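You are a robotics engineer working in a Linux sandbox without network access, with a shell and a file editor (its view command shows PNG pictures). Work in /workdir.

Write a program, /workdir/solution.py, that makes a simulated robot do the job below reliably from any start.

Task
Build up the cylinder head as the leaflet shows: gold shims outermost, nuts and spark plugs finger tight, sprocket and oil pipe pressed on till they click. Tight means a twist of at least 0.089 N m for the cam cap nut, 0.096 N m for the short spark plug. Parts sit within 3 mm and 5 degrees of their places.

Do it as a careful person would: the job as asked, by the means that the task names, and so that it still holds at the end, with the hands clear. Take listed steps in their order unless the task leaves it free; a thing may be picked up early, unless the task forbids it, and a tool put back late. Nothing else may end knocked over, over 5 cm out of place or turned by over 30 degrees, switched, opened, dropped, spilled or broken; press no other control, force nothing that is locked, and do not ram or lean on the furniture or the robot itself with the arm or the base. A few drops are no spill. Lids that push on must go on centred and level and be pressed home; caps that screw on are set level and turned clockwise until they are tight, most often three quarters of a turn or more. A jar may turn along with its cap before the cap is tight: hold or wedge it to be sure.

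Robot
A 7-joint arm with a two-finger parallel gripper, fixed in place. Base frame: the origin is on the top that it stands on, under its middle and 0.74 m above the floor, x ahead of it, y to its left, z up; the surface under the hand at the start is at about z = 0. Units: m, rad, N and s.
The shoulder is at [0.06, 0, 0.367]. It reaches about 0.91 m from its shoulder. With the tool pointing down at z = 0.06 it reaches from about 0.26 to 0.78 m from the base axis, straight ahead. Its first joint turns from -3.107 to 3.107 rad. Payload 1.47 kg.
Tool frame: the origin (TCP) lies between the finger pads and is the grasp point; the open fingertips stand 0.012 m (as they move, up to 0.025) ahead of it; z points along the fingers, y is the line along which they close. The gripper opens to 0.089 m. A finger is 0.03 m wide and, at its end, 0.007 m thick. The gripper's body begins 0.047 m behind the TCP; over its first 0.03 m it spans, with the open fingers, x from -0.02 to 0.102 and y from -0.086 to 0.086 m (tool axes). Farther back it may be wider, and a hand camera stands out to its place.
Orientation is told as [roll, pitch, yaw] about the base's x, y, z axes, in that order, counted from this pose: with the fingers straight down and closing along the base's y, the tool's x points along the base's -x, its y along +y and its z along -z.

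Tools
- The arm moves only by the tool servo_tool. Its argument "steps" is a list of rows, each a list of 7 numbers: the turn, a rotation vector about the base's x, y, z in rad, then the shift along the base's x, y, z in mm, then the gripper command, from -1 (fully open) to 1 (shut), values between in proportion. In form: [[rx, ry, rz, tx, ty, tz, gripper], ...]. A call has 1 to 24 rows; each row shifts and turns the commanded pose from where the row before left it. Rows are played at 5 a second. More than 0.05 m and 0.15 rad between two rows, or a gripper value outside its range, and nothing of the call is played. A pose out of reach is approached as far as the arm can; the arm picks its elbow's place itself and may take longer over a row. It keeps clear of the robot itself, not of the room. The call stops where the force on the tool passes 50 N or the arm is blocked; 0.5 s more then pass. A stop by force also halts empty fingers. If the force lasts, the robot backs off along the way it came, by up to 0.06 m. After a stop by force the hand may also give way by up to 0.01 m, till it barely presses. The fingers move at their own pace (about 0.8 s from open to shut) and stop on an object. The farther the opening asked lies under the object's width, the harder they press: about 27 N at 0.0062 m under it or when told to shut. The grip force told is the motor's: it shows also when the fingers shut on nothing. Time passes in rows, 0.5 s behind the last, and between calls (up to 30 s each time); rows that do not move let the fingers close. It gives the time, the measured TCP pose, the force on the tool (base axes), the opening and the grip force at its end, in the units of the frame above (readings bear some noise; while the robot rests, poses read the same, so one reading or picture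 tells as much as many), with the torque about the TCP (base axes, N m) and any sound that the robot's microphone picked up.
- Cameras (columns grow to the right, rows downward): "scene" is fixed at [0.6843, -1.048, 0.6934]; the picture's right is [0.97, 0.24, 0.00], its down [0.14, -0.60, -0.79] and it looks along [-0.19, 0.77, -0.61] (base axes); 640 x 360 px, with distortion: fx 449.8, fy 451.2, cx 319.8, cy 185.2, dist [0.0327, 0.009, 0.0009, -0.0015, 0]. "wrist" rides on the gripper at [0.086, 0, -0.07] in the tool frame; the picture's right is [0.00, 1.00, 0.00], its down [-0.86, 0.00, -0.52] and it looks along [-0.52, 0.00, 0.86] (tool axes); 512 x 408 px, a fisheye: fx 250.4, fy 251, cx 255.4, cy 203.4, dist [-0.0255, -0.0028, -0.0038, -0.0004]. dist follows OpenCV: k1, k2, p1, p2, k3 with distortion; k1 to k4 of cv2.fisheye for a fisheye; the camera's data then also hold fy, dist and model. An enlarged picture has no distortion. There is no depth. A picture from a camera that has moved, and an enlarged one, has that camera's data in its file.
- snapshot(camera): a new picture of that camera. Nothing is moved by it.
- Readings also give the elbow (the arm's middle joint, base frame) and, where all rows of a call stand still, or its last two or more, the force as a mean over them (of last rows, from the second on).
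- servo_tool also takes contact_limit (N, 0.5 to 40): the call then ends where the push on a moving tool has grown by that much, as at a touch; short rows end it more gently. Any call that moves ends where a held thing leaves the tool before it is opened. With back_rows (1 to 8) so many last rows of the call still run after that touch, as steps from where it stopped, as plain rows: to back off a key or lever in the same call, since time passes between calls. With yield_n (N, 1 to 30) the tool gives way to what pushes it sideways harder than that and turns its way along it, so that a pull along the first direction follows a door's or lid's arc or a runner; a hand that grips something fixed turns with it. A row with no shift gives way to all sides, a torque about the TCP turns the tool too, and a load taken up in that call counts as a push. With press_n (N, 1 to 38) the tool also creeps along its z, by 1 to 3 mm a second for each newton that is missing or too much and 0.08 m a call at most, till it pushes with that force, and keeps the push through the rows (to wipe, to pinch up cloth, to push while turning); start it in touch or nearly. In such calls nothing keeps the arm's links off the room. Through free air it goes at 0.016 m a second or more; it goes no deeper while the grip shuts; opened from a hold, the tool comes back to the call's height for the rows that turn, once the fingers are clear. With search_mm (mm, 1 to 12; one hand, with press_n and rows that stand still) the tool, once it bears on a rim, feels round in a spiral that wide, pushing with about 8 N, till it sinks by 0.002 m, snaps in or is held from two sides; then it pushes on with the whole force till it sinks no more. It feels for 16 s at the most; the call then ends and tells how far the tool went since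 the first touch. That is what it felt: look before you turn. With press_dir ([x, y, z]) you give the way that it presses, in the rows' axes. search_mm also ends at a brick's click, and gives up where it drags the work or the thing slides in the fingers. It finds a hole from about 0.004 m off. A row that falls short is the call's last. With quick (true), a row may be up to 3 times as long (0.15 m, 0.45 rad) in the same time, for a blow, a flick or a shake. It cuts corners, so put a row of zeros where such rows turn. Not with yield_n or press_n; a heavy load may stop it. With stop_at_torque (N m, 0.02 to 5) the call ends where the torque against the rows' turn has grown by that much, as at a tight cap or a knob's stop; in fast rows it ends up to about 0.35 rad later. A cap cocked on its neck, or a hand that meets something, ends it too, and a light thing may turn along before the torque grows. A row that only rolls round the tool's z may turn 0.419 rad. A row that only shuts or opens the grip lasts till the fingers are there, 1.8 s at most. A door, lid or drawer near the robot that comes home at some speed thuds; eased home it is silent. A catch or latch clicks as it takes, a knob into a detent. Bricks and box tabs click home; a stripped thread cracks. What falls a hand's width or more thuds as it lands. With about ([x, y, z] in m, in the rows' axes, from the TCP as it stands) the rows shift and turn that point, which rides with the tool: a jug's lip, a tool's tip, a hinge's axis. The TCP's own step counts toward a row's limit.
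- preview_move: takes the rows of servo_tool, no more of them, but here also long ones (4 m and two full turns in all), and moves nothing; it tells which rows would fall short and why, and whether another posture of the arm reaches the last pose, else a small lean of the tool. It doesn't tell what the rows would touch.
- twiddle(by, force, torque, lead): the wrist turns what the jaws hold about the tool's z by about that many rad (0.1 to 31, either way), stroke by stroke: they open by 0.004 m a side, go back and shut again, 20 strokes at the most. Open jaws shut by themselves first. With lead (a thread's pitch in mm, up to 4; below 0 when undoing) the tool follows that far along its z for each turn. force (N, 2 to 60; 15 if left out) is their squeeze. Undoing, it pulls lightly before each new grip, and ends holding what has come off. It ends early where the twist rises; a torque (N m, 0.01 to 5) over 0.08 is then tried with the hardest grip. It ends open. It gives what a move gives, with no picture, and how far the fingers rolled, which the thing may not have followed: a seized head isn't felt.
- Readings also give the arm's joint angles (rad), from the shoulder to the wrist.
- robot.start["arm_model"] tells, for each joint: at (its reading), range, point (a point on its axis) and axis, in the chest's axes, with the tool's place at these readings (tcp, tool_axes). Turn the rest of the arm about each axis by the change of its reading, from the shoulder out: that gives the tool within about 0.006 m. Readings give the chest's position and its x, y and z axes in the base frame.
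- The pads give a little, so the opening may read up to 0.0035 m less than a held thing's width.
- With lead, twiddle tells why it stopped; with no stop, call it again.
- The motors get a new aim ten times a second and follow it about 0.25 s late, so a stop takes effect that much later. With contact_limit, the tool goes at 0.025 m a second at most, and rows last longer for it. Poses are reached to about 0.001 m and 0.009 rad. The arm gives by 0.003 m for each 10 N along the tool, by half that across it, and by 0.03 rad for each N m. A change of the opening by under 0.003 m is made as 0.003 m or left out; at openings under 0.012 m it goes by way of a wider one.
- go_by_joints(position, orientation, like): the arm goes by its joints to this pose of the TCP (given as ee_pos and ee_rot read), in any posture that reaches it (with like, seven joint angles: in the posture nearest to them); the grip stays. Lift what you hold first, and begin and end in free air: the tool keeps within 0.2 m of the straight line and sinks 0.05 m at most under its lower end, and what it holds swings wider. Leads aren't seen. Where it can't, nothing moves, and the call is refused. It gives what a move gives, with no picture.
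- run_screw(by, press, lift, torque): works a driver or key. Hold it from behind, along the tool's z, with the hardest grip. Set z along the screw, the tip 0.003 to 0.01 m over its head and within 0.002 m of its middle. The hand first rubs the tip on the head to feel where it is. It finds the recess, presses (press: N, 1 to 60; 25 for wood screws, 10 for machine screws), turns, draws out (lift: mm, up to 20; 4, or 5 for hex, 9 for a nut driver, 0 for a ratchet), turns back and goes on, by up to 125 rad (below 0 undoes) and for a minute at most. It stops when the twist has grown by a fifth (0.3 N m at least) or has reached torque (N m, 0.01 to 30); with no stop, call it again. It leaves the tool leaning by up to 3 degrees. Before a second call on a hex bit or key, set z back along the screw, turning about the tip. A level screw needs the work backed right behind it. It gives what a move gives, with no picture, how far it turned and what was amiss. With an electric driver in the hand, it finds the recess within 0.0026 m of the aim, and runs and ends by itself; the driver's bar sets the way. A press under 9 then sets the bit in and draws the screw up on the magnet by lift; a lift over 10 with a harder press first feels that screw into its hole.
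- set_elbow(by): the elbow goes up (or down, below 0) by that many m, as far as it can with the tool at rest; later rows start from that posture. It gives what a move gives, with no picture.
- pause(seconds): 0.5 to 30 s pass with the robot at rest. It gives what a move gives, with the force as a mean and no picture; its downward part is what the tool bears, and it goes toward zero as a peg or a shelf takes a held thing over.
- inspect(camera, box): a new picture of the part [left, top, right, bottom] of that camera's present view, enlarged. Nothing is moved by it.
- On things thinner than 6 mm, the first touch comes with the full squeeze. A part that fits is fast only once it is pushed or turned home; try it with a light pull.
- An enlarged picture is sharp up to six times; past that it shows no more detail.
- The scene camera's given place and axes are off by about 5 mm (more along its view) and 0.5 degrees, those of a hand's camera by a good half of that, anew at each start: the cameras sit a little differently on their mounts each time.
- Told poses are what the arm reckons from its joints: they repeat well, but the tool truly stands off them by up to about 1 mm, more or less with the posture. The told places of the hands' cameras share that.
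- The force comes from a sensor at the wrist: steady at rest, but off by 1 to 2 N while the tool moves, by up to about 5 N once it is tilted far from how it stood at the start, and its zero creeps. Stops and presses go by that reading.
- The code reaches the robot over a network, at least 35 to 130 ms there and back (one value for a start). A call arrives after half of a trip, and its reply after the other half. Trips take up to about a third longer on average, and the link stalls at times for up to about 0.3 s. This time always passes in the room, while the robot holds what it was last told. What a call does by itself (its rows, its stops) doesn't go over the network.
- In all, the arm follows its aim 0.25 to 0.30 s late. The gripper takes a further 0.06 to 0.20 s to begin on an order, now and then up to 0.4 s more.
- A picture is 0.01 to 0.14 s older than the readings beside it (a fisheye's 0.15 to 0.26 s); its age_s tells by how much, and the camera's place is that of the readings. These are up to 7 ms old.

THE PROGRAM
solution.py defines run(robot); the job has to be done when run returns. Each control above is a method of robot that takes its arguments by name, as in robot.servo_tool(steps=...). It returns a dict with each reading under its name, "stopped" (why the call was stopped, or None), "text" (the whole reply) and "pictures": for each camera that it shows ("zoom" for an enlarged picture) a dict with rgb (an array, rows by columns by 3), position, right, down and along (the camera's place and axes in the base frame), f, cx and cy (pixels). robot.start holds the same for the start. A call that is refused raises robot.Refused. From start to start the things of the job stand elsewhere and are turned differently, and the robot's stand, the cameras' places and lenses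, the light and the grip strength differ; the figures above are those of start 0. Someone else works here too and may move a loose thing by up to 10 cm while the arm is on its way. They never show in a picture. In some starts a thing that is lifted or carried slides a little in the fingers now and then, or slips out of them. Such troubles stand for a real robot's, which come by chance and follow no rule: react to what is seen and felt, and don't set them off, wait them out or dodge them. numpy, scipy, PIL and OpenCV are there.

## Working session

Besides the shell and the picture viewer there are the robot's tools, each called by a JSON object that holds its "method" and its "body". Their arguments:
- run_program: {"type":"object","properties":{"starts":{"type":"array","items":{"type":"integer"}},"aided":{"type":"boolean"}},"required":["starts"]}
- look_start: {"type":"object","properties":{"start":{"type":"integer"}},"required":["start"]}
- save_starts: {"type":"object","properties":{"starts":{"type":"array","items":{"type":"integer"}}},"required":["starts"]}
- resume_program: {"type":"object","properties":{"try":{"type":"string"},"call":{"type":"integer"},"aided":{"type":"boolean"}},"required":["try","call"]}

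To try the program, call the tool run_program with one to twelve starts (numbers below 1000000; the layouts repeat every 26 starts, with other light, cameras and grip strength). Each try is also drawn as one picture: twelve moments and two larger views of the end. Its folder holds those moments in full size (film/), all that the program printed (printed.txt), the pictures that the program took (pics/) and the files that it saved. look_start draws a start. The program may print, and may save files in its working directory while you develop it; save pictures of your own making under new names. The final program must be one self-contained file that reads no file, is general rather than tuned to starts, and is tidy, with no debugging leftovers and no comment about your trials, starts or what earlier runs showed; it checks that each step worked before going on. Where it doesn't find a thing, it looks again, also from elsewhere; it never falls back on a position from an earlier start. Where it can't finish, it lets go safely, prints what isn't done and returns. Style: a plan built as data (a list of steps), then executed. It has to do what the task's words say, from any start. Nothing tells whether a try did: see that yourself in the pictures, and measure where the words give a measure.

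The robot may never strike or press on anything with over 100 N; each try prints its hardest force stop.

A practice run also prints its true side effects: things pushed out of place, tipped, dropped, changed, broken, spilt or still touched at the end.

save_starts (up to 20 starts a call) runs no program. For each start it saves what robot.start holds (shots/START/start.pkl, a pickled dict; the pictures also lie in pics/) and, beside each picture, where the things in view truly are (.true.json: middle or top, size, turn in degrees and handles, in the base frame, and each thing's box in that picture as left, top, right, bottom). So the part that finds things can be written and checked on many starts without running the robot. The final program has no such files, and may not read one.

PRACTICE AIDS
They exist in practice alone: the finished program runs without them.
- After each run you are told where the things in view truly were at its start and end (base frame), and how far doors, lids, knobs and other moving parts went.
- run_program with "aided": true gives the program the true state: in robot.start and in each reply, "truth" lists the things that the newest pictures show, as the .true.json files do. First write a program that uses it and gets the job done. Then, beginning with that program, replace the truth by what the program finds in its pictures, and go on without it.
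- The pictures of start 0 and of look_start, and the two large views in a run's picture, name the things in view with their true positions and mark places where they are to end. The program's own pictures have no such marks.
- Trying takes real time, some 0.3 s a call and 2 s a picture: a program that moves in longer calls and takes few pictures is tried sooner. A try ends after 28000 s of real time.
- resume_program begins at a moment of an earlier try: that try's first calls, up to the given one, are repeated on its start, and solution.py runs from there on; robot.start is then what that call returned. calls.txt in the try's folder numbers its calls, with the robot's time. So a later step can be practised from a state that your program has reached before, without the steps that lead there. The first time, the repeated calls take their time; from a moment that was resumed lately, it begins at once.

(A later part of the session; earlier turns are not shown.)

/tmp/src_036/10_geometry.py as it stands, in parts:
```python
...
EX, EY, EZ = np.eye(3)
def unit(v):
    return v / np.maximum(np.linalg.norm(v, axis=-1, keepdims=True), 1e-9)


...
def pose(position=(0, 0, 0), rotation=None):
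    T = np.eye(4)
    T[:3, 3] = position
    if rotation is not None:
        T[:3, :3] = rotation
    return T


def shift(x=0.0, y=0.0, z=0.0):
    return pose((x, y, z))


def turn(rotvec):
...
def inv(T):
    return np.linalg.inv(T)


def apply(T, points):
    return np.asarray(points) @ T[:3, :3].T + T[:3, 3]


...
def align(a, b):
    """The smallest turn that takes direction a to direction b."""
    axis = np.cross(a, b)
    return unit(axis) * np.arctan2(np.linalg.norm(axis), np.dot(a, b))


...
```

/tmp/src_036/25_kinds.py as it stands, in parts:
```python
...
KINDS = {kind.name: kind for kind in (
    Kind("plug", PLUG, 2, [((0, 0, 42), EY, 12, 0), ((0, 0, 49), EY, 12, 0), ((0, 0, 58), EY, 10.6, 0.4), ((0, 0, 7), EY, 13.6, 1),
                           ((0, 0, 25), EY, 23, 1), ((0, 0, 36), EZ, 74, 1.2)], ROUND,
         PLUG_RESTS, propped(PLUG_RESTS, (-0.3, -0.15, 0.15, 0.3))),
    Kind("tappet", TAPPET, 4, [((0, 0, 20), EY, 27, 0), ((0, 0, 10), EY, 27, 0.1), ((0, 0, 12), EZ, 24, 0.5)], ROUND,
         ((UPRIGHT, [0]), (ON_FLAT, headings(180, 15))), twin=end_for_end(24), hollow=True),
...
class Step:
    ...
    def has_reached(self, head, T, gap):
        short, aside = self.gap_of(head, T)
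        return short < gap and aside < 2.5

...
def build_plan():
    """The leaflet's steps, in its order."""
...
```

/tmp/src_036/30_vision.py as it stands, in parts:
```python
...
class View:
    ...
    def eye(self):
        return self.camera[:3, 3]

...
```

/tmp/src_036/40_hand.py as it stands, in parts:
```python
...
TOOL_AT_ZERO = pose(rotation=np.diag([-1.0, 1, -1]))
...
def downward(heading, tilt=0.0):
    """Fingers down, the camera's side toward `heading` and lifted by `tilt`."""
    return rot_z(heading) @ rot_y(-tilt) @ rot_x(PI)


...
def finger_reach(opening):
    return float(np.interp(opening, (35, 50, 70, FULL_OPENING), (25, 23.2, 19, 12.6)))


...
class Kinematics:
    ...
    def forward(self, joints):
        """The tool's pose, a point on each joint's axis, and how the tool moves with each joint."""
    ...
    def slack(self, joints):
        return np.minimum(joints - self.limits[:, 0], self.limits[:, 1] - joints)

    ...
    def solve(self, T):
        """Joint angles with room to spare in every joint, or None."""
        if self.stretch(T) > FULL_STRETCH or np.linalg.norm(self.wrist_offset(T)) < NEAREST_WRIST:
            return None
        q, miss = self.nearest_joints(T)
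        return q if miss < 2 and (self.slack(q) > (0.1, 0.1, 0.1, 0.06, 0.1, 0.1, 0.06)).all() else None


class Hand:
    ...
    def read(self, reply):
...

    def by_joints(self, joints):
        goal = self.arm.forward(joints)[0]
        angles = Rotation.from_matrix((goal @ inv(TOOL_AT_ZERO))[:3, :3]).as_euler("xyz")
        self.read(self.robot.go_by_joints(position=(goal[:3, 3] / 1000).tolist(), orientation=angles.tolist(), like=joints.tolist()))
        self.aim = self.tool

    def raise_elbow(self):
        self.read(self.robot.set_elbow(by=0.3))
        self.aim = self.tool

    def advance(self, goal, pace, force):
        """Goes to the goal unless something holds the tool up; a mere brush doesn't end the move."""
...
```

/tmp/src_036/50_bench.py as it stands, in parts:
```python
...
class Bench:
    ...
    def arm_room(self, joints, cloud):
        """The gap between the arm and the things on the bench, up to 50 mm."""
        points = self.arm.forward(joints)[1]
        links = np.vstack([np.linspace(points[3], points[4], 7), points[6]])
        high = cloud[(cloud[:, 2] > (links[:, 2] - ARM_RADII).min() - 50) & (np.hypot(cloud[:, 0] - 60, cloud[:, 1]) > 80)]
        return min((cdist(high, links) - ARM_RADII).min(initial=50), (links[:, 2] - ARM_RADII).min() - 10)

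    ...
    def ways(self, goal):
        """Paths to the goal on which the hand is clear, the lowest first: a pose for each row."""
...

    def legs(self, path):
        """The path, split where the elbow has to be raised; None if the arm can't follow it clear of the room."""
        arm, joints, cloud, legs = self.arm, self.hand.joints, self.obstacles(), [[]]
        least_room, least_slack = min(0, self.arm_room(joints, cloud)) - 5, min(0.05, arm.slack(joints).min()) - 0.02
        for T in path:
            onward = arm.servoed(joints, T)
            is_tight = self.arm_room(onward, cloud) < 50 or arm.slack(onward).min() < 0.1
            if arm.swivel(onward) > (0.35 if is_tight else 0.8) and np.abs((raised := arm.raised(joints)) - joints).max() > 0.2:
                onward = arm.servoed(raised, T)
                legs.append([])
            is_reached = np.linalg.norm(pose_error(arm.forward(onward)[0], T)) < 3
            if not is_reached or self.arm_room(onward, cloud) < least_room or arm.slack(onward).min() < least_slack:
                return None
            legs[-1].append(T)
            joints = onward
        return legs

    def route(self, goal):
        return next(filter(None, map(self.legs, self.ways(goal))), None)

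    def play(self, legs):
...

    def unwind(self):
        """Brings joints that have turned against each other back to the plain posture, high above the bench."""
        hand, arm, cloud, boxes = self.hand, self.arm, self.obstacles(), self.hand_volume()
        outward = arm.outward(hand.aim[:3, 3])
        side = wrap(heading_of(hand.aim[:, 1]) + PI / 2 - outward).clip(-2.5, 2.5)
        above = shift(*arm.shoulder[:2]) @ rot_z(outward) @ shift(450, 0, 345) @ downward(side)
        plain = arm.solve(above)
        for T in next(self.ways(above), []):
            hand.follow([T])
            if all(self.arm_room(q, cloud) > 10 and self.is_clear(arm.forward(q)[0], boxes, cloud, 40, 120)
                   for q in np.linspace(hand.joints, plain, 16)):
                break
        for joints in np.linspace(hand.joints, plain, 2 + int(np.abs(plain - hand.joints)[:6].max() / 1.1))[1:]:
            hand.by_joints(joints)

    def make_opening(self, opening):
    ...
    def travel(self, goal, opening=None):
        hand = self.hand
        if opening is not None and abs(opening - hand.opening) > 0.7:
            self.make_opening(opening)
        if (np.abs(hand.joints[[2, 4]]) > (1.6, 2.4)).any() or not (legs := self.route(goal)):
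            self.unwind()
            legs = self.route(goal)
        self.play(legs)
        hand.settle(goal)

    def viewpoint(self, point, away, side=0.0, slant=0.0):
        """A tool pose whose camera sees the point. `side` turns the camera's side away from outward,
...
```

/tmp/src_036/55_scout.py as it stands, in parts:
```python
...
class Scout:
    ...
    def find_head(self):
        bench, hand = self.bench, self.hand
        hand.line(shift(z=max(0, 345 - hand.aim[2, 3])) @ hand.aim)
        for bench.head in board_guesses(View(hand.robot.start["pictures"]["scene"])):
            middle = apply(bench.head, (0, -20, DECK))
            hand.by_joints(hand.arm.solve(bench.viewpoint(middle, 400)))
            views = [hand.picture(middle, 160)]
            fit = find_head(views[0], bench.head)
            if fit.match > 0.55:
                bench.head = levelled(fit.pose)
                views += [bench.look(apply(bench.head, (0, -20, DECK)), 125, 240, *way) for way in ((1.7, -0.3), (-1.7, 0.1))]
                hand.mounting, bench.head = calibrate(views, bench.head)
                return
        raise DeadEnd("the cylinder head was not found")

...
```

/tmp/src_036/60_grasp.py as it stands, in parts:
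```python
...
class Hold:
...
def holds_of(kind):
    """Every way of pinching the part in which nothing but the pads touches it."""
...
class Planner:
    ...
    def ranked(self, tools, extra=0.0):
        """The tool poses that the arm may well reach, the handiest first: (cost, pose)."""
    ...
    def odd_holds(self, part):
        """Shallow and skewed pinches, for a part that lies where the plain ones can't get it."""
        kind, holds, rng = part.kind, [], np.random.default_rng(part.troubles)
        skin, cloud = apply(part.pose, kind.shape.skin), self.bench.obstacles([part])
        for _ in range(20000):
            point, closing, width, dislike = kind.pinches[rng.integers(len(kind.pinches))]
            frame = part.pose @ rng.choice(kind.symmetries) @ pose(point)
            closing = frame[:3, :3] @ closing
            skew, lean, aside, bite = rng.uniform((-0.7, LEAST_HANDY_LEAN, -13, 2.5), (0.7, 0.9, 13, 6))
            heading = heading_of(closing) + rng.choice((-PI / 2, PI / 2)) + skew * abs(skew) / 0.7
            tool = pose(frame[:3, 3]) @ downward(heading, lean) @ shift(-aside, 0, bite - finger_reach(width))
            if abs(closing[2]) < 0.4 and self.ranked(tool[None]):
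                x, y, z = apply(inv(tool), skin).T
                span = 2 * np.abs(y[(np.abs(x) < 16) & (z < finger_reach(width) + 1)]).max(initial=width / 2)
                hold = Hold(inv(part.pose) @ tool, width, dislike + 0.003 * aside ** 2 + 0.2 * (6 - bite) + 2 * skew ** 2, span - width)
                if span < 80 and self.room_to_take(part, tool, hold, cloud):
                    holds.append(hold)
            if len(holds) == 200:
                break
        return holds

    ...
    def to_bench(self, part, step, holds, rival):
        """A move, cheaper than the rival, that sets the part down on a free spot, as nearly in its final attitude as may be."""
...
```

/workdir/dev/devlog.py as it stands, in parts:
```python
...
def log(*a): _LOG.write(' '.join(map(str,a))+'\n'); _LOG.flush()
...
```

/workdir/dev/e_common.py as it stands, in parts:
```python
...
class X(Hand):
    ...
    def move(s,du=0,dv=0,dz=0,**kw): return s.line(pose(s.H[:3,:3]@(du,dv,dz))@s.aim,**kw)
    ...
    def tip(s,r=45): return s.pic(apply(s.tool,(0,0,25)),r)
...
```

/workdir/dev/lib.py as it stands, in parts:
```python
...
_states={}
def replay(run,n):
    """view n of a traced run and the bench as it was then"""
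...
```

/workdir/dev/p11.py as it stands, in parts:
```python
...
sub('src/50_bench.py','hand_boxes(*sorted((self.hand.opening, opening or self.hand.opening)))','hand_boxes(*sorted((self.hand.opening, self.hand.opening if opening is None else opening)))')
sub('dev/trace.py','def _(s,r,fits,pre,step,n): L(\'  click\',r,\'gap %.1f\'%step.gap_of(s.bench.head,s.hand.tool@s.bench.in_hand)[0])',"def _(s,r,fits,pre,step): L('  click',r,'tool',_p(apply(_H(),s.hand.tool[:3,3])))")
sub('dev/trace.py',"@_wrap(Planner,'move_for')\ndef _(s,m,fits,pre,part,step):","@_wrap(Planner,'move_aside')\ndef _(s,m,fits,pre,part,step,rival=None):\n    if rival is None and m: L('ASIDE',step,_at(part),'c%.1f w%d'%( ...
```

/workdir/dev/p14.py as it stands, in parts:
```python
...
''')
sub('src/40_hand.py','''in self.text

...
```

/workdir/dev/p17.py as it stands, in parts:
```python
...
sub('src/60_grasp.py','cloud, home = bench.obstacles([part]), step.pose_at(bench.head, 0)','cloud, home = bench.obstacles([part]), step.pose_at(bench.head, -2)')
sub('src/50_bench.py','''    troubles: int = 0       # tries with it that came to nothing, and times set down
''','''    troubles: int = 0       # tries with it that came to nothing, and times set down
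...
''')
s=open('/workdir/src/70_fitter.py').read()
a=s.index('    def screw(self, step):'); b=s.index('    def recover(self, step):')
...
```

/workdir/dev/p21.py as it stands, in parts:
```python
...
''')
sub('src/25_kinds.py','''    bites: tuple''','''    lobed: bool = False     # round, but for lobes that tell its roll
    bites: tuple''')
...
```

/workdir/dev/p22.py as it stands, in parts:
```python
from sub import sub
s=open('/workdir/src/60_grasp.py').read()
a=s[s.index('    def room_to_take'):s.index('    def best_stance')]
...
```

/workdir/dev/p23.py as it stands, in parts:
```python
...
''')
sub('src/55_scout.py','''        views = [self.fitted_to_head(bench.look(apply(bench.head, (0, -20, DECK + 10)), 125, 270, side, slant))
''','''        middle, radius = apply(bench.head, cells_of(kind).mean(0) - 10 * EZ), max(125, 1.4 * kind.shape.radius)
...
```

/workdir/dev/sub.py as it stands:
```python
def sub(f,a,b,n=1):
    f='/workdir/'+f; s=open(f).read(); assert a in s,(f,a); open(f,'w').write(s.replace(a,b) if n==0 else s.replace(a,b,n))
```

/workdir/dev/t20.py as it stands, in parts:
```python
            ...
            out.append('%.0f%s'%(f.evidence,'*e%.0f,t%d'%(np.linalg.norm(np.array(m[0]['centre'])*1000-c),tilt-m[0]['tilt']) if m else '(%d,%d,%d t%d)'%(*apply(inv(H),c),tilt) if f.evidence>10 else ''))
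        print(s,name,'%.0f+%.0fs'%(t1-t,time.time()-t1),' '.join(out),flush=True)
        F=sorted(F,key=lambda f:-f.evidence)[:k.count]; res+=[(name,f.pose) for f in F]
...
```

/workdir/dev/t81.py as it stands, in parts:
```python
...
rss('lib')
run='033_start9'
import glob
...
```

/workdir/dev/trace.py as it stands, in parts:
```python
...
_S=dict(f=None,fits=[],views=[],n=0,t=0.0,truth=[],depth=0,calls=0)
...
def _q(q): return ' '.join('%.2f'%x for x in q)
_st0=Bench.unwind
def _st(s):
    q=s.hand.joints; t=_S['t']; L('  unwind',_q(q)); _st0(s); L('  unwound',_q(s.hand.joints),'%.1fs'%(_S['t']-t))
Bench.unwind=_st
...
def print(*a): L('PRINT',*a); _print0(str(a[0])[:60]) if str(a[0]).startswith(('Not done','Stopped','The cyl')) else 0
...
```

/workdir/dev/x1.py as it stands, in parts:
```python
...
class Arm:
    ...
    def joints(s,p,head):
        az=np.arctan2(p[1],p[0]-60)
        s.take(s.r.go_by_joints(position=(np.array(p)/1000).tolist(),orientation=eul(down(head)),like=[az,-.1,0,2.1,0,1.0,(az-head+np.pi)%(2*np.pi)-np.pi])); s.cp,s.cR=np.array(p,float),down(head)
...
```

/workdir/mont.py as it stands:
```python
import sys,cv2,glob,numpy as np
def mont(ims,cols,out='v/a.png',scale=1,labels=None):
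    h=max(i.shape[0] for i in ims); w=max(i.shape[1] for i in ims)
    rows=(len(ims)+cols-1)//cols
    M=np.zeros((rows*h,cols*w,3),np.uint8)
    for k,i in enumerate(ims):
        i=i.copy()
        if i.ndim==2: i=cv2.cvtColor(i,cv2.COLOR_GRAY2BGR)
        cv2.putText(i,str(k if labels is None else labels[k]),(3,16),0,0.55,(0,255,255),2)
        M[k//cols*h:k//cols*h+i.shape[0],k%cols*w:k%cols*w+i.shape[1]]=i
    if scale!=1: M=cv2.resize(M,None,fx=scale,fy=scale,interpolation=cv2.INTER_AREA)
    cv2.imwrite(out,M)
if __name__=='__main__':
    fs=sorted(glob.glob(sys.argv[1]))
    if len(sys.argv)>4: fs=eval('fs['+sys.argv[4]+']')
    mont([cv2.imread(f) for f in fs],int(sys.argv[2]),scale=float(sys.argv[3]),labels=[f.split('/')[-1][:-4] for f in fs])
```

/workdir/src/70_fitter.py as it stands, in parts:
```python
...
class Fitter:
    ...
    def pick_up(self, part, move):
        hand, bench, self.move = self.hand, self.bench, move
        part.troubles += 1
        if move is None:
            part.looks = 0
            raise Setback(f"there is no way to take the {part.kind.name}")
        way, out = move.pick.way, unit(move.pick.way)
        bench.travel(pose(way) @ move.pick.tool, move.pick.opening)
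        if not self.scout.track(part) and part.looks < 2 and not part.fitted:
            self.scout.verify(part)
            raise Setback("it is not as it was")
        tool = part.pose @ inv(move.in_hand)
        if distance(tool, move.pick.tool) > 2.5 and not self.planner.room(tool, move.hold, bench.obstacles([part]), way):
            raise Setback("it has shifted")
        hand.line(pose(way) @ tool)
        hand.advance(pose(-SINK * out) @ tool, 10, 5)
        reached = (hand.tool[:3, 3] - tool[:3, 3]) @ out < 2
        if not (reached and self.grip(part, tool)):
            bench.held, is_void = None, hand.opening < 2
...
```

```bash
cd /workdir; sed -n 212,280p runs/032_start5/log.txt | grep -v "seat \|said..'stopped in row .: TOUCH" | cut -c1-200; ls runs/032_start5/ov | sed -n 160,200p | tr '\n' ' '
```

```text
1317.5 examine plug True (251.5,-48.3,24.5)z-0.01 moved (0.8,-0.1,-0.5) ev 93 91 86 96 83 79 es 146/0.74 146/0.74 143/0.74 151/0.75 131/0.70 128/0.70 
1317.5 ASIDE plug at (-50, -64) (251.5,-48.3,24.5)z-0.01 c3.9 w23 25/0 to (-391.5,78.8,33.7)
1317.5 PLAN plug at (-50, -64) (251.5,-48.3,24.5)z-0.01 DOWN c3.9 w23 25/0 o33 > 16/0 o35 at (-391.5,78.8,33.7) 13s
1334.0   track True 0.69 len342 moved (0.4,-0.7,0.0) 
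1338.7   grip w24.4 0.71 dhand(-0.3,0.6,-0.2) (-0.0,-0.2,-0.0) 
1342.1    said ['heard: thud', 'stopped in row 6: the held thing left the tool; the commanded pose is now the measured one'] at (188.9,-38.6,193.0) F (0.0,0.0,-0.2) w0.0
1342.1   route [25] 0.82 1.30 0.07 0.78 0.28 0.70 -0.78 pred 0.72 0.39 -0.74 2.70 -0.65 -0.07 1.49 is 0.84 0.90 -0.04 1.22 0.35 0.71 -0.65 room 50
1342.1   set down 
1342.1 PRINT plug at (-50, -64): it slipped out of the fingers
1350.2   verify  dropped 0
1350.2 stock plug(-419,-48,10 z0.0) plug(269,-57,25 z0.0) shims ['g', 'b', 'g', 'b'] 3s
1359.5 examine plug True (269.9,-57.7,23.9)z0.09 moved (0.4,0.1,-1.5) ev 53 53 66 54 62 -30 es 119/0.67 119/0.68 133/0.70 115/0.67 125/0.68 -41/0.30 
1359.5 ASIDE plug at (-50, -64) (269.9,-57.7,23.9)z0.09 c7.6 w13 29/0 to (-393.8,99.9,34.5)
1359.5 PLAN plug at (-50, -64) (269.9,-57.7,23.9)z0.09 DOWN c7.6 w13 29/0 o27 > 24/0 o33 at (-393.8,99.9,34.5) 7s
1369.3   track True 0.69 len330 moved (0.1,0.2,-0.0) 
1374.1   grip w19.6 0.39 dhand(0.0,0.0,0.0) (0.0,0.0,0.0) 
1376.0 PRINT plug at (-50, -64): the fingers did not get it
1382.7 examine plug True (272.1,-56.9,23.3)z0.01 moved (-0.6,2.1,-0.7) ev 57 49 70 71 52 26 es 122/0.67 120/0.68 118/0.67 119/0.67 119/0.67 83/0.59 
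1382.7 ASIDE plug at (-50, -64) (272.1,-56.9,23.3)z0.01 c5.9 w13 34/0 to (-145.9,142.0,55.2)
1382.7 PLAN plug at (-50, -64) (272.1,-56.9,23.3)z0.01 DOWN c5.9 w13 34/0 o33 > 24/0 o35 at (-145.9,142.0,55.2) 9s
1394.7   track True 0.57 len333 moved (0.2,-0.6,0.0) 
1399.3   grip w19.6 0.34 dhand(0.0,0.0,0.0) (0.0,0.0,0.0) 
1402.2 PRINT plug at (-50, -64): the fingers did not get it
1413.0 examine plug True (-418.7,-48.5,10.0)z-0.00 moved (-0.1,0.6,-0.4) ev 142 133 135 147 61 137 es 125/0.68 122/0.67 112/0.65 120/0.67 30/0.47 119/0.67 
1418.3   track True 0.68 len313 moved (0.4,0.0,0.0) 
1422.6   grip w10.8 0.70 dhand(-0.0,0.1,0.0) (-0.0,0.1,-0.0) 
1433.5   push True gap 5.8 aside 0.6 F (0.6,-0.3,0.3)
1435.7   gauge views 1 best 0.55 head 0.91 gap 3.8 aside 0.2 
1444.3   track True 0.51 len296 moved (-0.7,0.9,0.0) 
1448.7   grip w11.2 0.57 dhand(-0.2,0.5,-0.0) (0.1,0.3,0.0) 
1450.0   push True gap 3.9 aside 1.6 F (0.4,-0.1,-0.5)
1513.2    said ['fingers rolled: 19.024', 'strokes: 7'] at (-49.8,-64.3,114.2) F (0.6,-0.3,-1.3) w17.9
1549.4    said ['fingers rolled: 5.55', 'strokes: 4', 'stopped: the twist at the wrist rose to the torque asked for'] at (-50.8,-63.3,113.1) F (0.5,-0.3,-0.4) w17.9
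1550.6   gauge views 1 best 0.74 head 0.90 gap 1.0 aside 0.1 
1559.0 examine plug True (274.4,-52.7,23.8)z0.03 moved (-4.8,2.1,0.5) ev -58 35 50 48 23 24 es -41/0.31 124/0.69 129/0.70 102/0.64 108/0.64 100/0.63 
1559.0 ASIDE plug at (50, -64) (274.4,-52.7,23.8)z0.03 c6.0 w74 40/0 to (-415.3,-50.8,28.1)
1559.0 PLAN plug at (50, -64) (274.4,-52.7,23.8)z0.03 DOWN c6.0 w74 40/0 o79 > 30/0 o84 at (-415.3,-50.8,28.1) 7s
1571.0   track True 0.69 len326 moved (0.0,-0.2,0.0) 
1579.6 PRINT plug at (50, -64): the fingers did not get it
1586.8 examine plug False (274.5,-52.9,23.8)z0.03 moved (0.0,0.0,0.0) ev -99 -42 -51 -47 -53 -52 es -148/0.05 -67/0.22 -68/0.21 -66/0.22 -89/0.16 -90/0.19 
1595.4   verify  dropped 0
1595.4 stock plug(244,-45,23 z0.0) shims ['g', 'b', 'g', 'b'] 2s
1603.7 examine plug True (245.2,-44.5,25.4)z-0.00 moved (-0.8,0.4,1.6) ev 59 63 62 56 55 36 es 138/0.73 135/0.71 142/0.74 132/0.72 92/0.61 83/0.59 
1603.7 ASIDE plug at (50, -64) (245.2,-44.5,25.4)z-0.00 c2.7 w12 29/14 to (-420.1,47.4,33.4)
1603.7 PLAN plug at (50, -64) (245.2,-44.5,25.4)z-0.00 DOWN c2.7 w12 29/14 o22 > 20/0 o22 at (-420.1,47.4,33.4) 3s
1610.7   track True 0.65 len345 moved (-0.1,-0.9,-0.0) 
1615.1   grip w11.2 0.60 dhand(0.2,0.2,0.2) (0.1,-0.2,-0.1) 
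1616.4    said ['stopped in row 3: the held thing left the tool; the commanded pose is now the measured one'] at (259.5,-34.2,96.1) F (0.4,0.2,-0.7) w0.0
1616.4 PRINT plug at (50, -64): it slipped out of the fingers
1624.3   verify  dropped 0
1624.3 stock plug(262,-49,26 z0.1) shims ['g', 'b', 'g', 'b'] 2s
1633.1 examine plug True (262.0,-48.7,23.2)z-0.00 moved (-0.3,-0.4,-3.5) ev 35 55 72 76 69 9 es 127/0.69 137/0.73 139/0.71 136/0.73 136/0.71 63/0.54 
1633.1 ASIDE plug at (50, -64) (262.0,-48.7,23.2)z-0.00 c4.3 w13 24/0 to (-404.5,-65.6,38.0)
1633.1 PLAN plug at (50, -64) (262.0,-48.7,23.2)z-0.00 DOWN c4.3 w13 24/0 o31 > 14/0 o33 at (-404.5,-65.6,38.0) 36s
1667.3   track True 0.74 len331 moved (0.0,-0.3,0.0) 
1671.9   grip w19.6 0.60 dhand(0.7,0.8,0.3) (0.0,-0.1,0.1) 
1687.4   set down 0.50/0.65/0.63/0.49/0.58/0.57/0.33/0.57
1692.9 examine plug True (-426.9,-73.8,10.1)z0.00 moved (1.6,2.6,-0.2) ev 92 32 71 72 30 79 es 111/0.65 5/0.41 107/0.65 113/0.66 -33/0.33 106/0.64 
163_grip.jpg 164_examine.jpg 165_examine.jpg 166_track.jpg 167_grip.jpg 168_examine.jpg 169_examine.jpg 170_track.jpg 171_grip.jpg 172_seat.jpg 173_seat.jpg 174_gauge.jpg 175_track.jpg 176_grip.jpg 177_gauge.jpg 178_examine.jpg 179_examine.jpg 180_track.jpg 181_examine.jpg 182_examine.jpg 183_stock.jpg 184_stock.jpg 185_examine.jpg 186_examine.jpg 187_track.jpg 188_grip.jpg 189_stock.jpg 190_stock.jpg 191_examine.jpg 192_examine.jpg 193_track.jpg 194_grip.jpg 195_down.jpg 196_examine.jpg 197_examine.jpg 198_track.jpg 199_grip.jpg 200_seat.jpg 201_seat.jpg 202_seat.jpg 203_seat.jpg 
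```

```bash
cd /workdir/dev; cat > t84.py <<'E'
from lib import *
import time,re
def lean(T): return '%d/%d'%(np.degrees(np.arctan2(T[2,0],-T[2,2])),np.degrees(np.arcsin(T[2,1])))
def desc(m): 
    if m is None: return 'NONE'
    h=m.hold; w=h.width; tip=apply(h.tool,(0,0,finger_reach(w)))
    return 'c%.1f (hold %.1f pick %.1f put %.1f) w%d skew%.0f o%.0f %s>%s tip%s'%(m.cost,h.cost,m.pick.cost,m.put.cost,w,h.skew,m.pick.opening,lean(m.pick.tool),lean(m.put.tool),tip.round(1))
CASES=[('036_start56',145,'plug',(259,-117)),('032_start5',162,'plug',(251,-48)),('032_start5',166,'plug',(270,-57)),('032_start5',170,'plug',(0,0)),('032_start5',180,'plug',(274,-52)),('032_start5',187,'plug',(245,-44)),('032_start5',193,'plug',(262,-48))]
def find(run,pat):
    import os
    L=open('/workdir/runs/%s/log.txt'%run).read().split('\n'); return L
def case(run,kind,uv):
    replay(run,1)
    for n,d in enumerate(_states[run],1):
        for k,T,f,l in d['parts']:
            if k==kind and l and np.linalg.norm(apply(inv(d['head'])@T,KINDS[k].shape.centre)[:2]-uv)<2.5 and d['held'] is None and (d['parts'][-1][0]): return n
CASES=[('036_start56','plug',(258.8,-116.8)),('032_start5','plug',(251.5,-48.3)),('032_start5','plug',(269.9,-57.7)),('032_start5','plug',(274.4,-52.7)),('032_start5','plug',(245.2,-44.5)),('032_start5','plug',(262,-48.7)),
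 ('033_start9','plug',(364.9,-78.7)),('034_start23','plug',(263.9,-125.3)),('031_start4','plug',(256.7,-170.1)),('031_start4','cap',(-107.5,63.8)),('033_start11','tappet',(-70,202.3)),('033_start11','tappet',(-267.1,202)),('034_start25','nut',(72.3,188.6)),('036_start65','tappet',(-289.3,-149.3))]
from lib import _states
for i in map(int,sys.argv[1:]):
    run,kind,uv=CASES[i]; n=case(run,kind,np.array(uv))
    if n is None: print(i,'no state'); continue
    v,b=replay(run,n); pl=Planner(b)
    part=min((p for p in b.parts if p.kind.name==kind),key=lambda p:np.linalg.norm(apply(inv(b.head),p.centre)[:2]-uv))
    step=next(s for s in build_plan() if s.kind is part.kind)
    t=time.time(); print(i,run,n,kind,uv,'r %.0f'%np.linalg.norm((part.centre-b.arm.shoulder)[:2]))
    print('    plain',desc(pl.to_bench(part,step,holds_of(part.kind),None)),'%.0fs'%(time.time()-t)); t=time.time()
    H=pl.odd_holds(part); t1=time.time()
    print('    odd  ',desc(pl.to_bench(part,step,H,None)),len(H),'%.0f+%.0fs'%(t1-t,time.time()-t1),flush=True)
E
export OMP_NUM_THREADS=1; python3 t84.py 0 2 4 6 8 10 12 > /tmp/a.txt 2>&1 & python3 t84.py 1 3 5 7 9 11 13 > /tmp/b.txt 2>&1; wait; cat /tmp/a.txt /tmp/b.txt
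```

```text
Still running in the background as job /tmp/bash_jobs.1000/949dbfb47e6b (pid 32195).
```

```bash
cat /tmp/a.txt /tmp/b.txt; ps aux | grep t84 | head; free -m
```

```text
0 036_start56 145 plug (258.8, -116.8) r 815
    plain NONE 7s
    odd   c4.6 (hold 2.4 pick 0.9 put 1.4) w13 skew30 o51 27/0>17/0 tip[-2.7 -4.2 15.3] 6 3+1s
2 032_start5 162 plug (269.9, -57.7) r 823
    plain NONE 1s
    odd   c6.9 (hold 2.0 pick 3.6 put 1.3) w13 skew10 o27 29/0>14/0 tip[-0.8  1.3 17.3] 3 3+2s
1 032_start5 156 plug (251.5, -48.3) r 803
    plain c5.7 (hold 0.4 pick 3.8 put 1.4) w12 skew0 o16 29/14>20/0 tip[ 2.   0.  53.5] 2s
    odd   c3.9 (hold 1.7 pick 0.9 put 1.4) w23 skew2 o33 25/0>16/0 tip[-0.8 -1.  36.4] 10 3+6s
3 032_start5 180 plug (274.4, -52.7) r 823
    plain NONE 1s
    odd   c8.4 (hold 2.6 pick 1.8 put 4.0) w74 skew0 o79 41/0>30/0 tip[-9.3 -7.5 42.3] 4 3+102s
5 032_start5 193 plug (262, -48.7) r 811
    plain c8.6 (hold 1.2 pick 3.5 put 3.9) w23 skew0 o27 29/0>20/0 tip[-0.5  0.  32.2] 68s
    odd   c6.3 (hold 1.8 pick 0.7 put 3.8) w13 skew10 o31 24/0>14/0 tip[-0.8  0.3 17.2] 32 4+293s
7 034_start23 163 plug (263.9, -125.3) r 815
    plain c4.0 (hold 1.4 pick 1.1 put 1.5) w23 skew0 o31 39/0>29/0 tip[ 4.  0. 36.] 2s
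    odd   c4.1 (hold 1.8 pick 0.9 put 1.5) w13 skew11 o33 35/0>25/0 tip[-3.1  0.2 18.9] 28 4+1s
9 031_start4 140 cap (-107.5, 63.8) r 444
    plain NONE 4s
    odd   c3.3 (hold 1.1 pick 0.8 put 1.3) w64 skew0 o72 23/0>13/0 tip[ 0.8 -1.6  6.8] 34 20+1s
11 033_start11 35 tappet (-267.1, 202) r 205
    plain c6.8 (hold 0.2 pick 3.7 put 2.9) w27 skew0 o31 0/-15>61/0 tip[-4.  0. 14.] 7s
    odd   c7.8 (hold 0.2 pick 0.1 put 7.6) w27 skew0 o37 -12/0>-12/0 tip[ 3.8  2.2 24.1] 200 4+3s
13 036_start65 39 tappet (-289.3, -149.3) r 787
    plain c8.5 (hold 0.2 pick 0.8 put 7.5) w27 skew0 o37 10/14>9/0 tip[-3.9  0.  10.7] 6s
    odd   c8.6 (hold 0.3 pick 0.6 put 7.7) w27 skew4 o41 31/0>21/0 tip[ 2.1 -2.3 26.2] 184 8+1s
agent    32217  0.0  0.0   4320  2632 ?        S    14:17   0:00 grep t84
               total        used        free      shared  buff/cache   available
Mem:            3984         566        3316          13         352        3418
Swap:              0           0           0
```

```bash
kill -- -$(cat /tmp/bash_jobs.1000/949dbfb47e6b/pid); cd /workdir/dev; python3 - <<'E'
from sub import sub
sub('dev/t84.py',"step=next(s for s in build_plan() if s.kind is part.kind)","step=next(s for s in build_plan() if s.kind is part.kind and not any(p.fitted and p.kind is s.kind and s.has_reached(b.head,p.pose,10) for p in b.parts))")
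E
cat > p24.py <<'E'
from sub import sub
# unwinding
sub('src/40_hand.py','''    def by_joints(self, joints):
        goal = self.arm.forward(joints)[0]
        angles = Rotation.from_matrix((goal @ inv(TOOL_AT_ZERO))[:3, :3]).as_euler("xyz")
        self.read(self.robot.go_by_joints(position=(goal[:3, 3] / 1000).tolist(), orientation=angles.tolist(), like=joints.tolist()))
        self.aim = self.tool
''','''    def by_joints(self, joints):
        """Tells whether the arm found a way there."""
        goal = self.arm.forward(joints)[0]
        angles = Rotation.from_matrix((goal @ inv(TOOL_AT_ZERO))[:3, :3]).as_euler("xyz")
        try:
            self.read(self.robot.go_by_joints(position=(goal[:3, 3] / 1000).tolist(), orientation=angles.tolist(), like=joints.tolist()))
        except self.robot.Refused:
            return False
        self.aim = self.tool
        return True
''')
sub('src/50_bench.py','''    def legs(self, path):''','''    def legs(self, path, heeds_limits):''')
sub('src/50_bench.py','''            if not is_reached or self.arm_room(onward, cloud) < least_room or arm.slack(onward).min() < least_slack:''',
'''            if not is_reached or self.arm_room(onward, cloud) < least_room or heeds_limits and arm.slack(onward).min() < least_slack:''')
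sub('src/50_bench.py','''    def route(self, goal):
        return next(filter(None, map(self.legs, self.ways(goal))), None)
''','''    def route(self, goal, heeds_limits=True):
        return next(filter(None, (self.legs(path, heeds_limits) for path in self.ways(goal))), None)
''')
sub('src/50_bench.py','''    def unwind(self):
        """Brings joints that have turned against each other back to the plain posture, high above the bench."""
''','''    def is_wound_up(self):
        """Whether joints have turned against each other. A wrist that has flipped over is borne with while the hand is full."""
        _, _, upper_arm, _, forearm, wrist, _ = self.hand.joints
        return abs(upper_arm) > 1.6 or abs(forearm) > (1.6 if wrist < 0 and not self.held else 2.4)

    def unwind(self):
        """Brings the arm back to its plain posture, high above the bench. Tells whether it got there."""
''')
sub('src/50_bench.py','''        for joints in np.linspace(hand.joints, plain, 2 + int(np.abs(plain - hand.joints)[:6].max() / 1.1))[1:]:
            hand.by_joints(joints)
''','''        for joints in np.linspace(hand.joints, plain, 2 + int(np.abs(plain - hand.joints)[:6].max() / 1.1))[1:-1]:
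            hand.by_joints(joints)
        return hand.by_joints(plain)
''')
sub('src/50_bench.py','''        if (np.abs(hand.joints[[2, 4]]) > (1.6, 2.4)).any() or not (legs := self.route(goal)):
            self.unwind()
            legs = self.route(goal)
''','''        if self.is_wound_up() or not (legs := self.route(goal)):
            legs = self.route(goal, heeds_limits=self.unwind())
''')
sub('src/55_scout.py','''            hand.by_joints(hand.arm.solve(bench.viewpoint(middle, 400)))
''','''            if not hand.by_joints(hand.arm.solve(bench.viewpoint(middle, 400))):
                bench.travel(bench.viewpoint(middle, 400))
''')
sub('src/70_fitter.py','''        bench.travel(pose(way) @ move.pick.tool, move.pick.opening)
''','''        bench.travel(pose(way) @ move.pick.tool, move.pick.opening)
        if bench.is_wound_up():     # it unwinds more easily while the hand is empty
            bench.travel(pose(way) @ move.pick.tool)
''')
sub('dev/trace.py',"_st0(s); L('  unwound',_q(s.hand.joints),'%.1fs'%(_S['t']-t))","r=_st0(s); L('  unwound' if r else '  FAILED unwind',_q(s.hand.joints),'%.1fs'%(_S['t']-t)); return r")
# odd holds
sub('src/25_kinds.py','''((0, 0, 7), EY, 13.6, 1),
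                           ((0, 0, 25), EY, 23, 1),''','''((0, 0, 7), EY, 13.6, 1),
                           ((0, 0, 16), EY, 20, 1), ((0, 0, 25), EY, 23, 1),''')
sub('src/60_grasp.py','''            tool = pose(frame[:3, 3]) @ downward(heading, lean) @ shift(-aside, 0, bite - finger_reach(width))
            if abs(closing[2]) < 0.4 and self.ranked(tool[None]):
''','''            bank = turn(align(unit(closing * (1, 1, 0)), closing) * rng.integers(2)) if abs(closing[2]) < 0.55 else np.eye(4)
            tool = pose(frame[:3, 3]) @ bank @ downward(heading, lean) @ shift(-aside, 0, bite - finger_reach(width))
            if abs(closing @ tool[:3, 2]) < 0.4 and self.ranked(tool[None]):
''')
sub('src/60_grasp.py','''                hold = Hold(inv(part.pose) @ tool, width, dislike + 0.003 * aside ** 2 + 0.2 * (6 - bite) + 2 * skew ** 2, span - width)
''','''                dislike += 0.003 * aside ** 2 + 0.2 * (6 - bite) + 2 * skew ** 2 + (span - width) / 8
                hold = Hold(inv(part.pose) @ tool, width, dislike, span - width)
''')
E
python3 p24.py; cat ../src/10_geometry.py | sed -n 1,110p
```

```text
import itertools
import re
from dataclasses import dataclass, replace
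from functools import cached_property, lru_cache

import cv2
import numpy as np
from scipy.optimize import least_squares
from scipy.spatial import ConvexHull, cKDTree
from scipy.spatial.distance import cdist
from scipy.spatial.transform import Rotation

# ---------------------------------------------------------------- geometry (mm, rad; poses are 4 x 4 matrices)

PI = np.pi
EX, EY, EZ = np.eye(3)


def unit(v):
    return v / np.maximum(np.linalg.norm(v, axis=-1, keepdims=True), 1e-9)


def wrap(angle):
    return (angle + PI) % (2 * PI) - PI


def pose(position=(0, 0, 0), rotation=None):
    T = np.eye(4)
    T[:3, 3] = position
    if rotation is not None:
        T[:3, :3] = rotation
    return T


def shift(x=0.0, y=0.0, z=0.0):
    return pose((x, y, z))


def turn(rotvec):
    angle = float(np.sqrt(np.dot(rotvec, rotvec)))
    if angle < 1e-12:
        return np.eye(4)
    x, y, z = np.asarray(rotvec) / angle
    K = np.array([[0, -z, y], [z, 0, -x], [-y, x, 0]])
    return pose(rotation=np.eye(3) + np.sin(angle) * K + (1 - np.cos(angle)) * K @ K)


def rot_x(angle):
    return turn(EX * angle)


def rot_y(angle):
    return turn(EY * angle)


def rot_z(angle):
    return turn(EZ * angle)


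def inv(T):
    return np.linalg.inv(T)


def apply(T, points):
    return np.asarray(points) @ T[:3, :3].T + T[:3, 3]


def turned_about(T, point, rotvec):
    return pose(point) @ turn(rotvec) @ pose(-np.asarray(point)) @ T


def rotvec_between(A, B):
    """The turn, in the outer frame, that takes pose A to pose B."""
    return Rotation.from_matrix(B[:3, :3] @ A[:3, :3].T).as_rotvec()


def align(a, b):
    """The smallest turn that takes direction a to direction b."""
    axis = np.cross(a, b)
    return unit(axis) * np.arctan2(np.linalg.norm(axis), np.dot(a, b))


def distance(A, B):
    return np.linalg.norm(A[:3, 3] - B[:3, 3])


def nearest_to(T, poses):
    """That of the poses which is turned least from T."""
    return poses[np.argmax((poses[:, :3, :3] * T[:3, :3]).sum((1, 2)))]


def levelled(T):
    return shift(*T[:2, 3]) @ rot_z(heading_of(T[:, 0]))


def heading_of(direction):
    return np.arctan2(direction[1], direction[0])


def box(x, y, z):
    return np.array(list(itertools.product(x, y, z)), float)


def grid(x, y, z, spacing):
    a, b = np.meshgrid(np.arange(x[0], x[1], spacing), np.arange(y[0], y[1], spacing))
    return np.stack([a, b, np.full(a.shape, float(z))], -1)


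def lathe(profile, sides=24):
    """The corners of a convex body of revolution about z, from its (z, radius) pairs."""
```

```bash
cd /workdir/dev; export OMP_NUM_THREADS=1; timeout 400 python3 t84.py 0 2 4 6 8 10 12 > /tmp/a.txt 2>&1 & timeout 400 python3 t84.py 1 3 5 7 9 11 13 > /tmp/b.txt 2>&1; wait; cat /tmp/a.txt /tmp/b.txt
```

```text
0 036_start56 145 plug (258.8, -116.8) r 815
    plain c6.8 (hold 1.4 pick 4.0 put 1.4) w20 skew0 o24 30/14>20/0 tip[ 2.   0.  27.5] 12s
    odd   c4.7 (hold 1.9 pick 1.3 put 1.5) w74 skew0 o82 51/0>26/0 tip[-11.6  -7.6  34.4] 13 5+1s
2 032_start5 162 plug (269.9, -57.7) r 823
    plain NONE 1s
    odd   c8.3 (hold 3.3 pick 3.6 put 1.4) w13 skew10 o28 30/0>15/0 tip[-1.1  1.7 17.9] 3 3+4s
4 032_start5 187 plug (245.2, -44.5) r 795
    plain c2.6 (hold 0.4 pick 0.8 put 1.4) w12 skew0 o20 29/0>20/0 tip[ 2.   0.  53.5] 2s
    odd   c2.8 (hold 0.9 pick 0.5 put 1.4) w12 skew1 o23 32/0>22/0 tip[-2.3  1.3 54.2] 96 12+23s
6 033_start9 139 plug (364.9, -78.7) r 816
    plain c5.2 (hold 1.4 pick 2.1 put 1.7) w23 skew0 o28 49/0>39/0 tip[-5.9  0.  14.9] 3s
    odd   c4.6 (hold 2.3 pick 0.8 put 1.5) w74 skew0 o84 35/0>25/0 tip[-5.3 -7.2 30.8] 16 4+4s
8 031_start4 258 plug (256.7, -170.1) r 852
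    plain NONE 1s
    odd   c5.5 (hold 2.7 pick 1.0 put 1.9) w13 skew8 o30 33/0>34/0 tip[-3.9  3.9 15.9] 55 7+8s
10 033_start11 41 tappet (-70, 202.3) r 326
    plain c11.2 (hold 0.3 pick 3.4 put 7.5) w27 skew0 o31 9/15>9/0 tip[2.9 0.  3.4] 15s
    odd   c9.1 (hold 0.5 pick 1.0 put 7.5) w27 skew0 o32 6/0>7/0 tip[3.7 1.  1.9] 40 18+2s
12 034_start25 117 nut (72.3, 188.6) r 432
    plain NONE 4s
    odd   c9.5 (hold 0.9 pick 1.1 put 7.5) w15 skew0 o20 0/0>0/0 tip[ 3.8 -2.2  5.3] 5 5+0s
1 032_start5 156 plug (251.5, -48.3) r 803
    plain c5.7 (hold 0.4 pick 3.8 put 1.4) w12 skew0 o16 29/14>20/0 tip[ 2.   0.  53.5] 3s
    odd   c4.1 (hold 1.9 pick 0.9 put 1.4) w23 skew2 o33 27/0>18/0 tip[-1.3 -0.5 37.7] 6 5+7s
3 032_start5 180 plug (274.4, -52.7) r 823
    plain NONE 1s
    odd   c6.3 (hold 0.8 pick 4.1 put 1.4) w12 skew0 o16 34/14>22/0 tip[-2.1  2.  60.8] 3 4+2s
5 032_start5 193 plug (262, -48.7) r 811
    plain c6.1 (hold 1.2 pick 3.5 put 1.4) w23 skew0 o27 29/0>20/0 tip[-0.5  0.  32.2] 4s
    odd   c4.6 (hold 2.5 pick 0.8 put 1.3) w20 skew7 o35 20/0>20/0 tip[ 0.9 -1.3 22.7] 32 5+16s
7 034_start23 163 plug (263.9, -125.3) r 815
    plain c3.7 (hold 1.4 pick 0.8 put 1.5) w20 skew0 o30 39/0>29/0 tip[ 4.  0. 27.] 2s
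    odd   c4.3 (hold 1.7 pick 1.1 put 1.5) w23 skew1 o32 41/0>32/0 tip[-3.5  1.7 38. ] 35 5+1s
9 031_start4 140 cap (-107.5, 63.8) r 444
    plain NONE 4s
    odd   c3.4 (hold 1.3 pick 0.8 put 1.3) w64 skew0 o72 -16/0>-6/0 tip[-2.4  6.1  4.9] 35 24+1s
11 033_start11 35 tappet (-267.1, 202) r 205
    plain c6.8 (hold 0.2 pick 3.7 put 2.9) w27 skew0 o31 0/-15>61/0 tip[-4.  0. 14.] 8s
    odd   c8.0 (hold 0.5 pick 0.0 put 7.5) w27 skew0 o37 -7/0>-7/0 tip[4.1 4.4 4.1] 200 5+2s
13 036_start65 39 tappet (-289.3, -149.3) r 787
    plain c8.5 (hold 0.2 pick 0.8 put 7.5) w27 skew0 o37 10/14>9/0 tip[-3.9  0.  10.7] 6s
    odd   c8.6 (hold 0.2 pick 0.7 put 7.7) w27 skew0 o37 30/0>20/0 tip[ 2.7 -1.6 16.2] 200 8+1s
```

```bash
cd /workdir/dev; sed -i 's/for _ in range(20000):/for _ in range(80000):/; s/if len(holds) == 200:/if len(holds) == 120:/' ../src/60_grasp.py; export OMP_NUM_THREADS=1; timeout 400 python3 t84.py 0 2 6 8 12 > /tmp/a.txt 2>&1 & timeout 400 python3 t84.py 1 3 5 9 > /tmp/b.txt 2>&1; wait; cat /tmp/a.txt /tmp/b.txt; sed -n 1,69p ../src/20_models.py
```

```text
0 036_start56 145 plug (258.8, -116.8) r 815
    plain c6.8 (hold 1.4 pick 4.0 put 1.4) w20 skew0 o24 30/14>20/0 tip[ 2.   0.  27.5] 11s
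    odd   c4.7 (hold 1.9 pick 1.3 put 1.5) w74 skew0 o82 51/0>26/0 tip[-11.6  -7.6  34.4] 49 17+2s
2 032_start5 162 plug (269.9, -57.7) r 823
    plain NONE 1s
    odd   c6.0 (hold 3.1 pick 1.6 put 1.4) w13 skew11 o29 28/0>13/0 tip[-0.1  0.5 17.7] 11 14+4s
6 033_start9 139 plug (364.9, -78.7) r 816
    plain c5.2 (hold 1.4 pick 2.1 put 1.7) w23 skew0 o28 49/0>39/0 tip[-5.9  0.  14.9] 3s
    odd   c4.5 (hold 2.2 pick 0.8 put 1.5) w74 skew0 o84 38/0>28/0 tip[-5.3 -7.1 31.8] 93 14+7s
8 031_start4 258 plug (256.7, -170.1) r 852
    plain NONE 1s
    odd   c5.5 (hold 2.7 pick 1.0 put 1.9) w13 skew8 o30 33/0>34/0 tip[-3.9  3.9 15.9] 120 12+10s
12 034_start25 117 nut (72.3, 188.6) r 432
    plain NONE 4s
    odd   c9.5 (hold 0.9 pick 1.1 put 7.5) w15 skew0 o20 0/0>0/0 tip[ 3.8 -2.2  5.3] 17 27+1s
1 032_start5 156 plug (251.5, -48.3) r 803
    plain c5.7 (hold 0.4 pick 3.8 put 1.4) w12 skew0 o16 29/14>20/0 tip[ 2.   0.  53.5] 3s
    odd   c4.1 (hold 1.9 pick 0.9 put 1.4) w23 skew2 o33 27/0>18/0 tip[-1.3 -0.5 37.7] 31 22+1s
3 032_start5 180 plug (274.4, -52.7) r 823
    plain NONE 1s
    odd   c6.3 (hold 0.8 pick 4.1 put 1.4) w12 skew0 o16 34/14>22/0 tip[-2.1  2.  60.8] 14 14+2s
5 032_start5 193 plug (262, -48.7) r 811
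    plain c6.1 (hold 1.2 pick 3.5 put 1.4) w23 skew0 o27 29/0>20/0 tip[-0.5  0.  32.2] 3s
    odd   c4.0 (hold 2.1 pick 0.5 put 1.4) w23 skew2 o35 26/0>16/0 tip[ 0.6 -0.8 28.8] 106 24+15s
9 031_start4 140 cap (-107.5, 63.8) r 444
    plain NONE 3s
    odd   c3.3 (hold 1.5 pick 0.6 put 1.2) w64 skew0 o72 -5/0>-5/0 tip[-3.6 10.8  6.2] 120 68+2s

# ---------------------------------------------------------------- the kit
# Head frame: x along the camshaft toward the chain end, y toward the leaflet, z up from the table.

BOARD_TOP, LOW_DECK, DECK, CAM_AXIS, STUD_TOP = 15.0, 60.0, 77.0, 103.0, 127.0
BORES, SADDLES, STUD_Y, PORT_X, PORT_Y, PLUG_Y = (-78, -22, 22, 78), (-50, 50), 23, 22, 35, -64
ALONG_X = rot_y(PI / 2)

STUDS = Shape([lathe([(CAM_AXIS - 1, 3.9), (STUD_TOP - 1.2, 3.9), (STUD_TOP, 2.8)], 12) + (x, s * STUD_Y, 0)
               for x in SADDLES for s in (-1, 1)])
HOLES = Shape([rod(62, DECK + 1, 14) + (x, 0, 0) for x in BORES] + [rod(47, LOW_DECK + 1, 7.1) + (x, PLUG_Y, 0) for x in SADDLES], spacing=50)
LABEL_SPANS = ((70, 98), (-72, -56)), ((-25, 25), (-74, -54))
LABELS = Shape([box(x, y, (LOW_DECK - 0.1, LOW_DECK)) for x, y in LABEL_SPANS], spacing=50)
HEAD = Shape(
    [box((-100, 100), (-37, 48), (BOARD_TOP, DECK)), box((-100, 100), (-87, -30), (BOARD_TOP, LOW_DECK))]
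    + [box((x - 9, x + 9), (s * 11.15, s * 32), (DECK - 1, CAM_AXIS)) for x in SADDLES for s in (-1, 1)]
    + [box((x - 9, x + 9), (-13, 13), (DECK - 1, CAM_AXIS - 11)) for x in SADDLES]
    + [hull.points for hull in STUDS.hulls],
    [ring((x, 0, DECK), 14) for x in BORES]
    + [ring((s * PORT_X, PORT_Y, DECK), r) for s in (-1, 1) for r in (4.22, 7.27)]
    + [ring((x, PLUG_Y, LOW_DECK), r) for x in SADDLES for r in (7.09, 12.26)]
    + [frame_mark(x, y, LOW_DECK) for x, y in LABEL_SPANS], spacing=4)

BOARD_X, BOARD_Y, TABLE_EDGE = (-340, 340), (-126, 174), -172
POSTS = (-305, -258, -211, -164)
OVERHANG = Shape([box((100, 185), (-72, 72), (0, 50))], spacing=50)     # where the sprocket keeps the hand from the board
BOARD = Shape([box(BOARD_X, BOARD_Y, (0, BOARD_TOP))], spacing=3)
MAT = Shape([box((-500, 500), (TABLE_EDGE + 5, 300), (-0.1, 0))], spacing=500)
PEGS = Shape([rod(BOARD_TOP, 22, 3.6, 8) + (x, 34, 0) for x in POSTS])
FIXTURES = Shape(
    [rod(BOARD_TOP, 23, 7.5, 12) + (x, -26, 0) for x in POSTS]
    + [box((s * 100, s * 112), (-60, 22), (BOARD_TOP, 23)) for s in (-1, 1)]
    + [box((-70, 70), y, (BOARD_TOP, 23)) for y in ((-99, -87), (48, 60))]
    + [box((x - 16, x + 16), (-100, -69), (BOARD_TOP, 31)) for x in (210, 280)]
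    + [box((x - 7, x + 7), (114, 150), (BOARD_TOP, 72)) for x in SADDLES]
    + [box((x - 12, x + 12), (85.5, 109.5), (BOARD_TOP, 28.5)) for x in (228, 272)]
    + [box((214, 236), (-8, 16), (BOARD_TOP, 27)), box((220, 230), (-19, 27), (BOARD_TOP, 27))]
    + [box((280, 300), (-22, 30), (BOARD_TOP, 31)), box((287, 293), (-28, 36), (BOARD_TOP, 31))], spacing=3)
NAME_PLATE = Shape([box((-85, 85), (-122, -104), (BOARD_TOP - 0.2, BOARD_TOP + 0.1))])

# Leaflet frame: x along its foot, y toward its back.
LEAFLET_LEAN = rot_x(np.radians(62))
LEAFLET = Shape([apply(LEAFLET_LEAN, box((-210, 210), (0, 300), (-1, 1)))], spacing=6)

TAPPET = Shape([lathe([(0, 12.1), (1.5, 13.5), (24, 13.5)])], [ring((0, 0, 24), 12.15)])
SHIM = Shape([lathe([(0, 10.4), (0.6, 11), (3.4, 11), (4, 10.4)])])
NUT = Shape([rod(0, 13, 7.5, 6)], [ring((0, 0, 13), 4.3), ring((0, 0, 0), 4.3, -EZ)], spacing=1)
CAP = Shape(
    [prism([(sx * x, sy * y) for x, y in ((32, 4), (28, 9)) for sx in (-1, 1) for sy in (-1, 1)], 0, 16),
     np.vstack([box((-15.5, 15.5), (-9, 9), (15.4,)), box((-9.1, 9.1), (-9, 9), (19,))])],
    [ring((s * STUD_Y, 0, z), 4.55, n) for s in (-1, 1) for z, n in ((16, EZ), (0, -EZ))]
    + [ring((0, s * 9, 0), 11.2, s * EY, (0, PI)) for s in (-1, 1)]
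    + [(box((s * 11.2,), (-9, 9), (0,)), -EZ) for s in (-1, 1)], cut=Shape([box((-11, 11), (-10, 10), (-1, 1))]))
PLUG = Shape([lathe([(0, 5.8), (1, 6.8), (13, 6.8)]), rod(12, 21, 10), rod(20, 31, 12, 6),
              lathe([(30, 6.1), (48, 6.1), (63.3, 5)]), rod(62.5, 72.5, 2.8, 12)])
SPACER = Shape([lathe([(-5, 13.3), (-4.3, 14), (4.3, 14), (5, 13.3)])], [ring((0, 0, s * 5), 7.6, s * EZ) for s in (-1, 1)])
SPROCKET = Shape([lathe([(-7, 12.3), (-6.3, 13), (6.3, 13), (7, 12.3)]), rod(-2.2, 2.2, 27.3)],
                 [ring((0, 0, s * z), r, s * EZ) for s in (-1, 1) for z, r in ((7, 8.1), (6.2, 13.1))], cut=Shape([rod(-3, 3, 30)]))
PIPE = Shape(
    [rod(0, 38, 3.5, 12) + (s * PORT_X, 0, 0) for s in (-1, 1)]
    + [lathe([(8, 6.4), (13.5, 6.4), (14.5, 5.4)], 16) + (s * PORT_X, 0, 0) for s in (-1, 1)]
    + [apply(shift(z=47) @ ALONG_X, points)
       for points in (rod(-14, 14, 3.5, 12), lathe([(-9, 5.4), (-8.2, 6.2), (8.2, 6.2), (9, 5.4)]))])
CAMSHAFT = Shape(
    [rod(-96, 101, 8.6), rod(100, 104, 12.8), lathe([(103, 6.9), (130, 6.9), (134, 4.5)])]
    + [rod(x - 9, x + 9, 10.9) for x in SADDLES] + [rod(s * 37, s * 40, 13.8) for s in (-1, 1)]
    + [np.vstack([rod(x - 6, x + 6, 12.4), rod(x - 6, x + 6, 5.2) + (-8.8, s * 8.8, 0)]) for x, s in zip(BORES, (1, -1, 1, -1))],
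    spacing=2.5)
```

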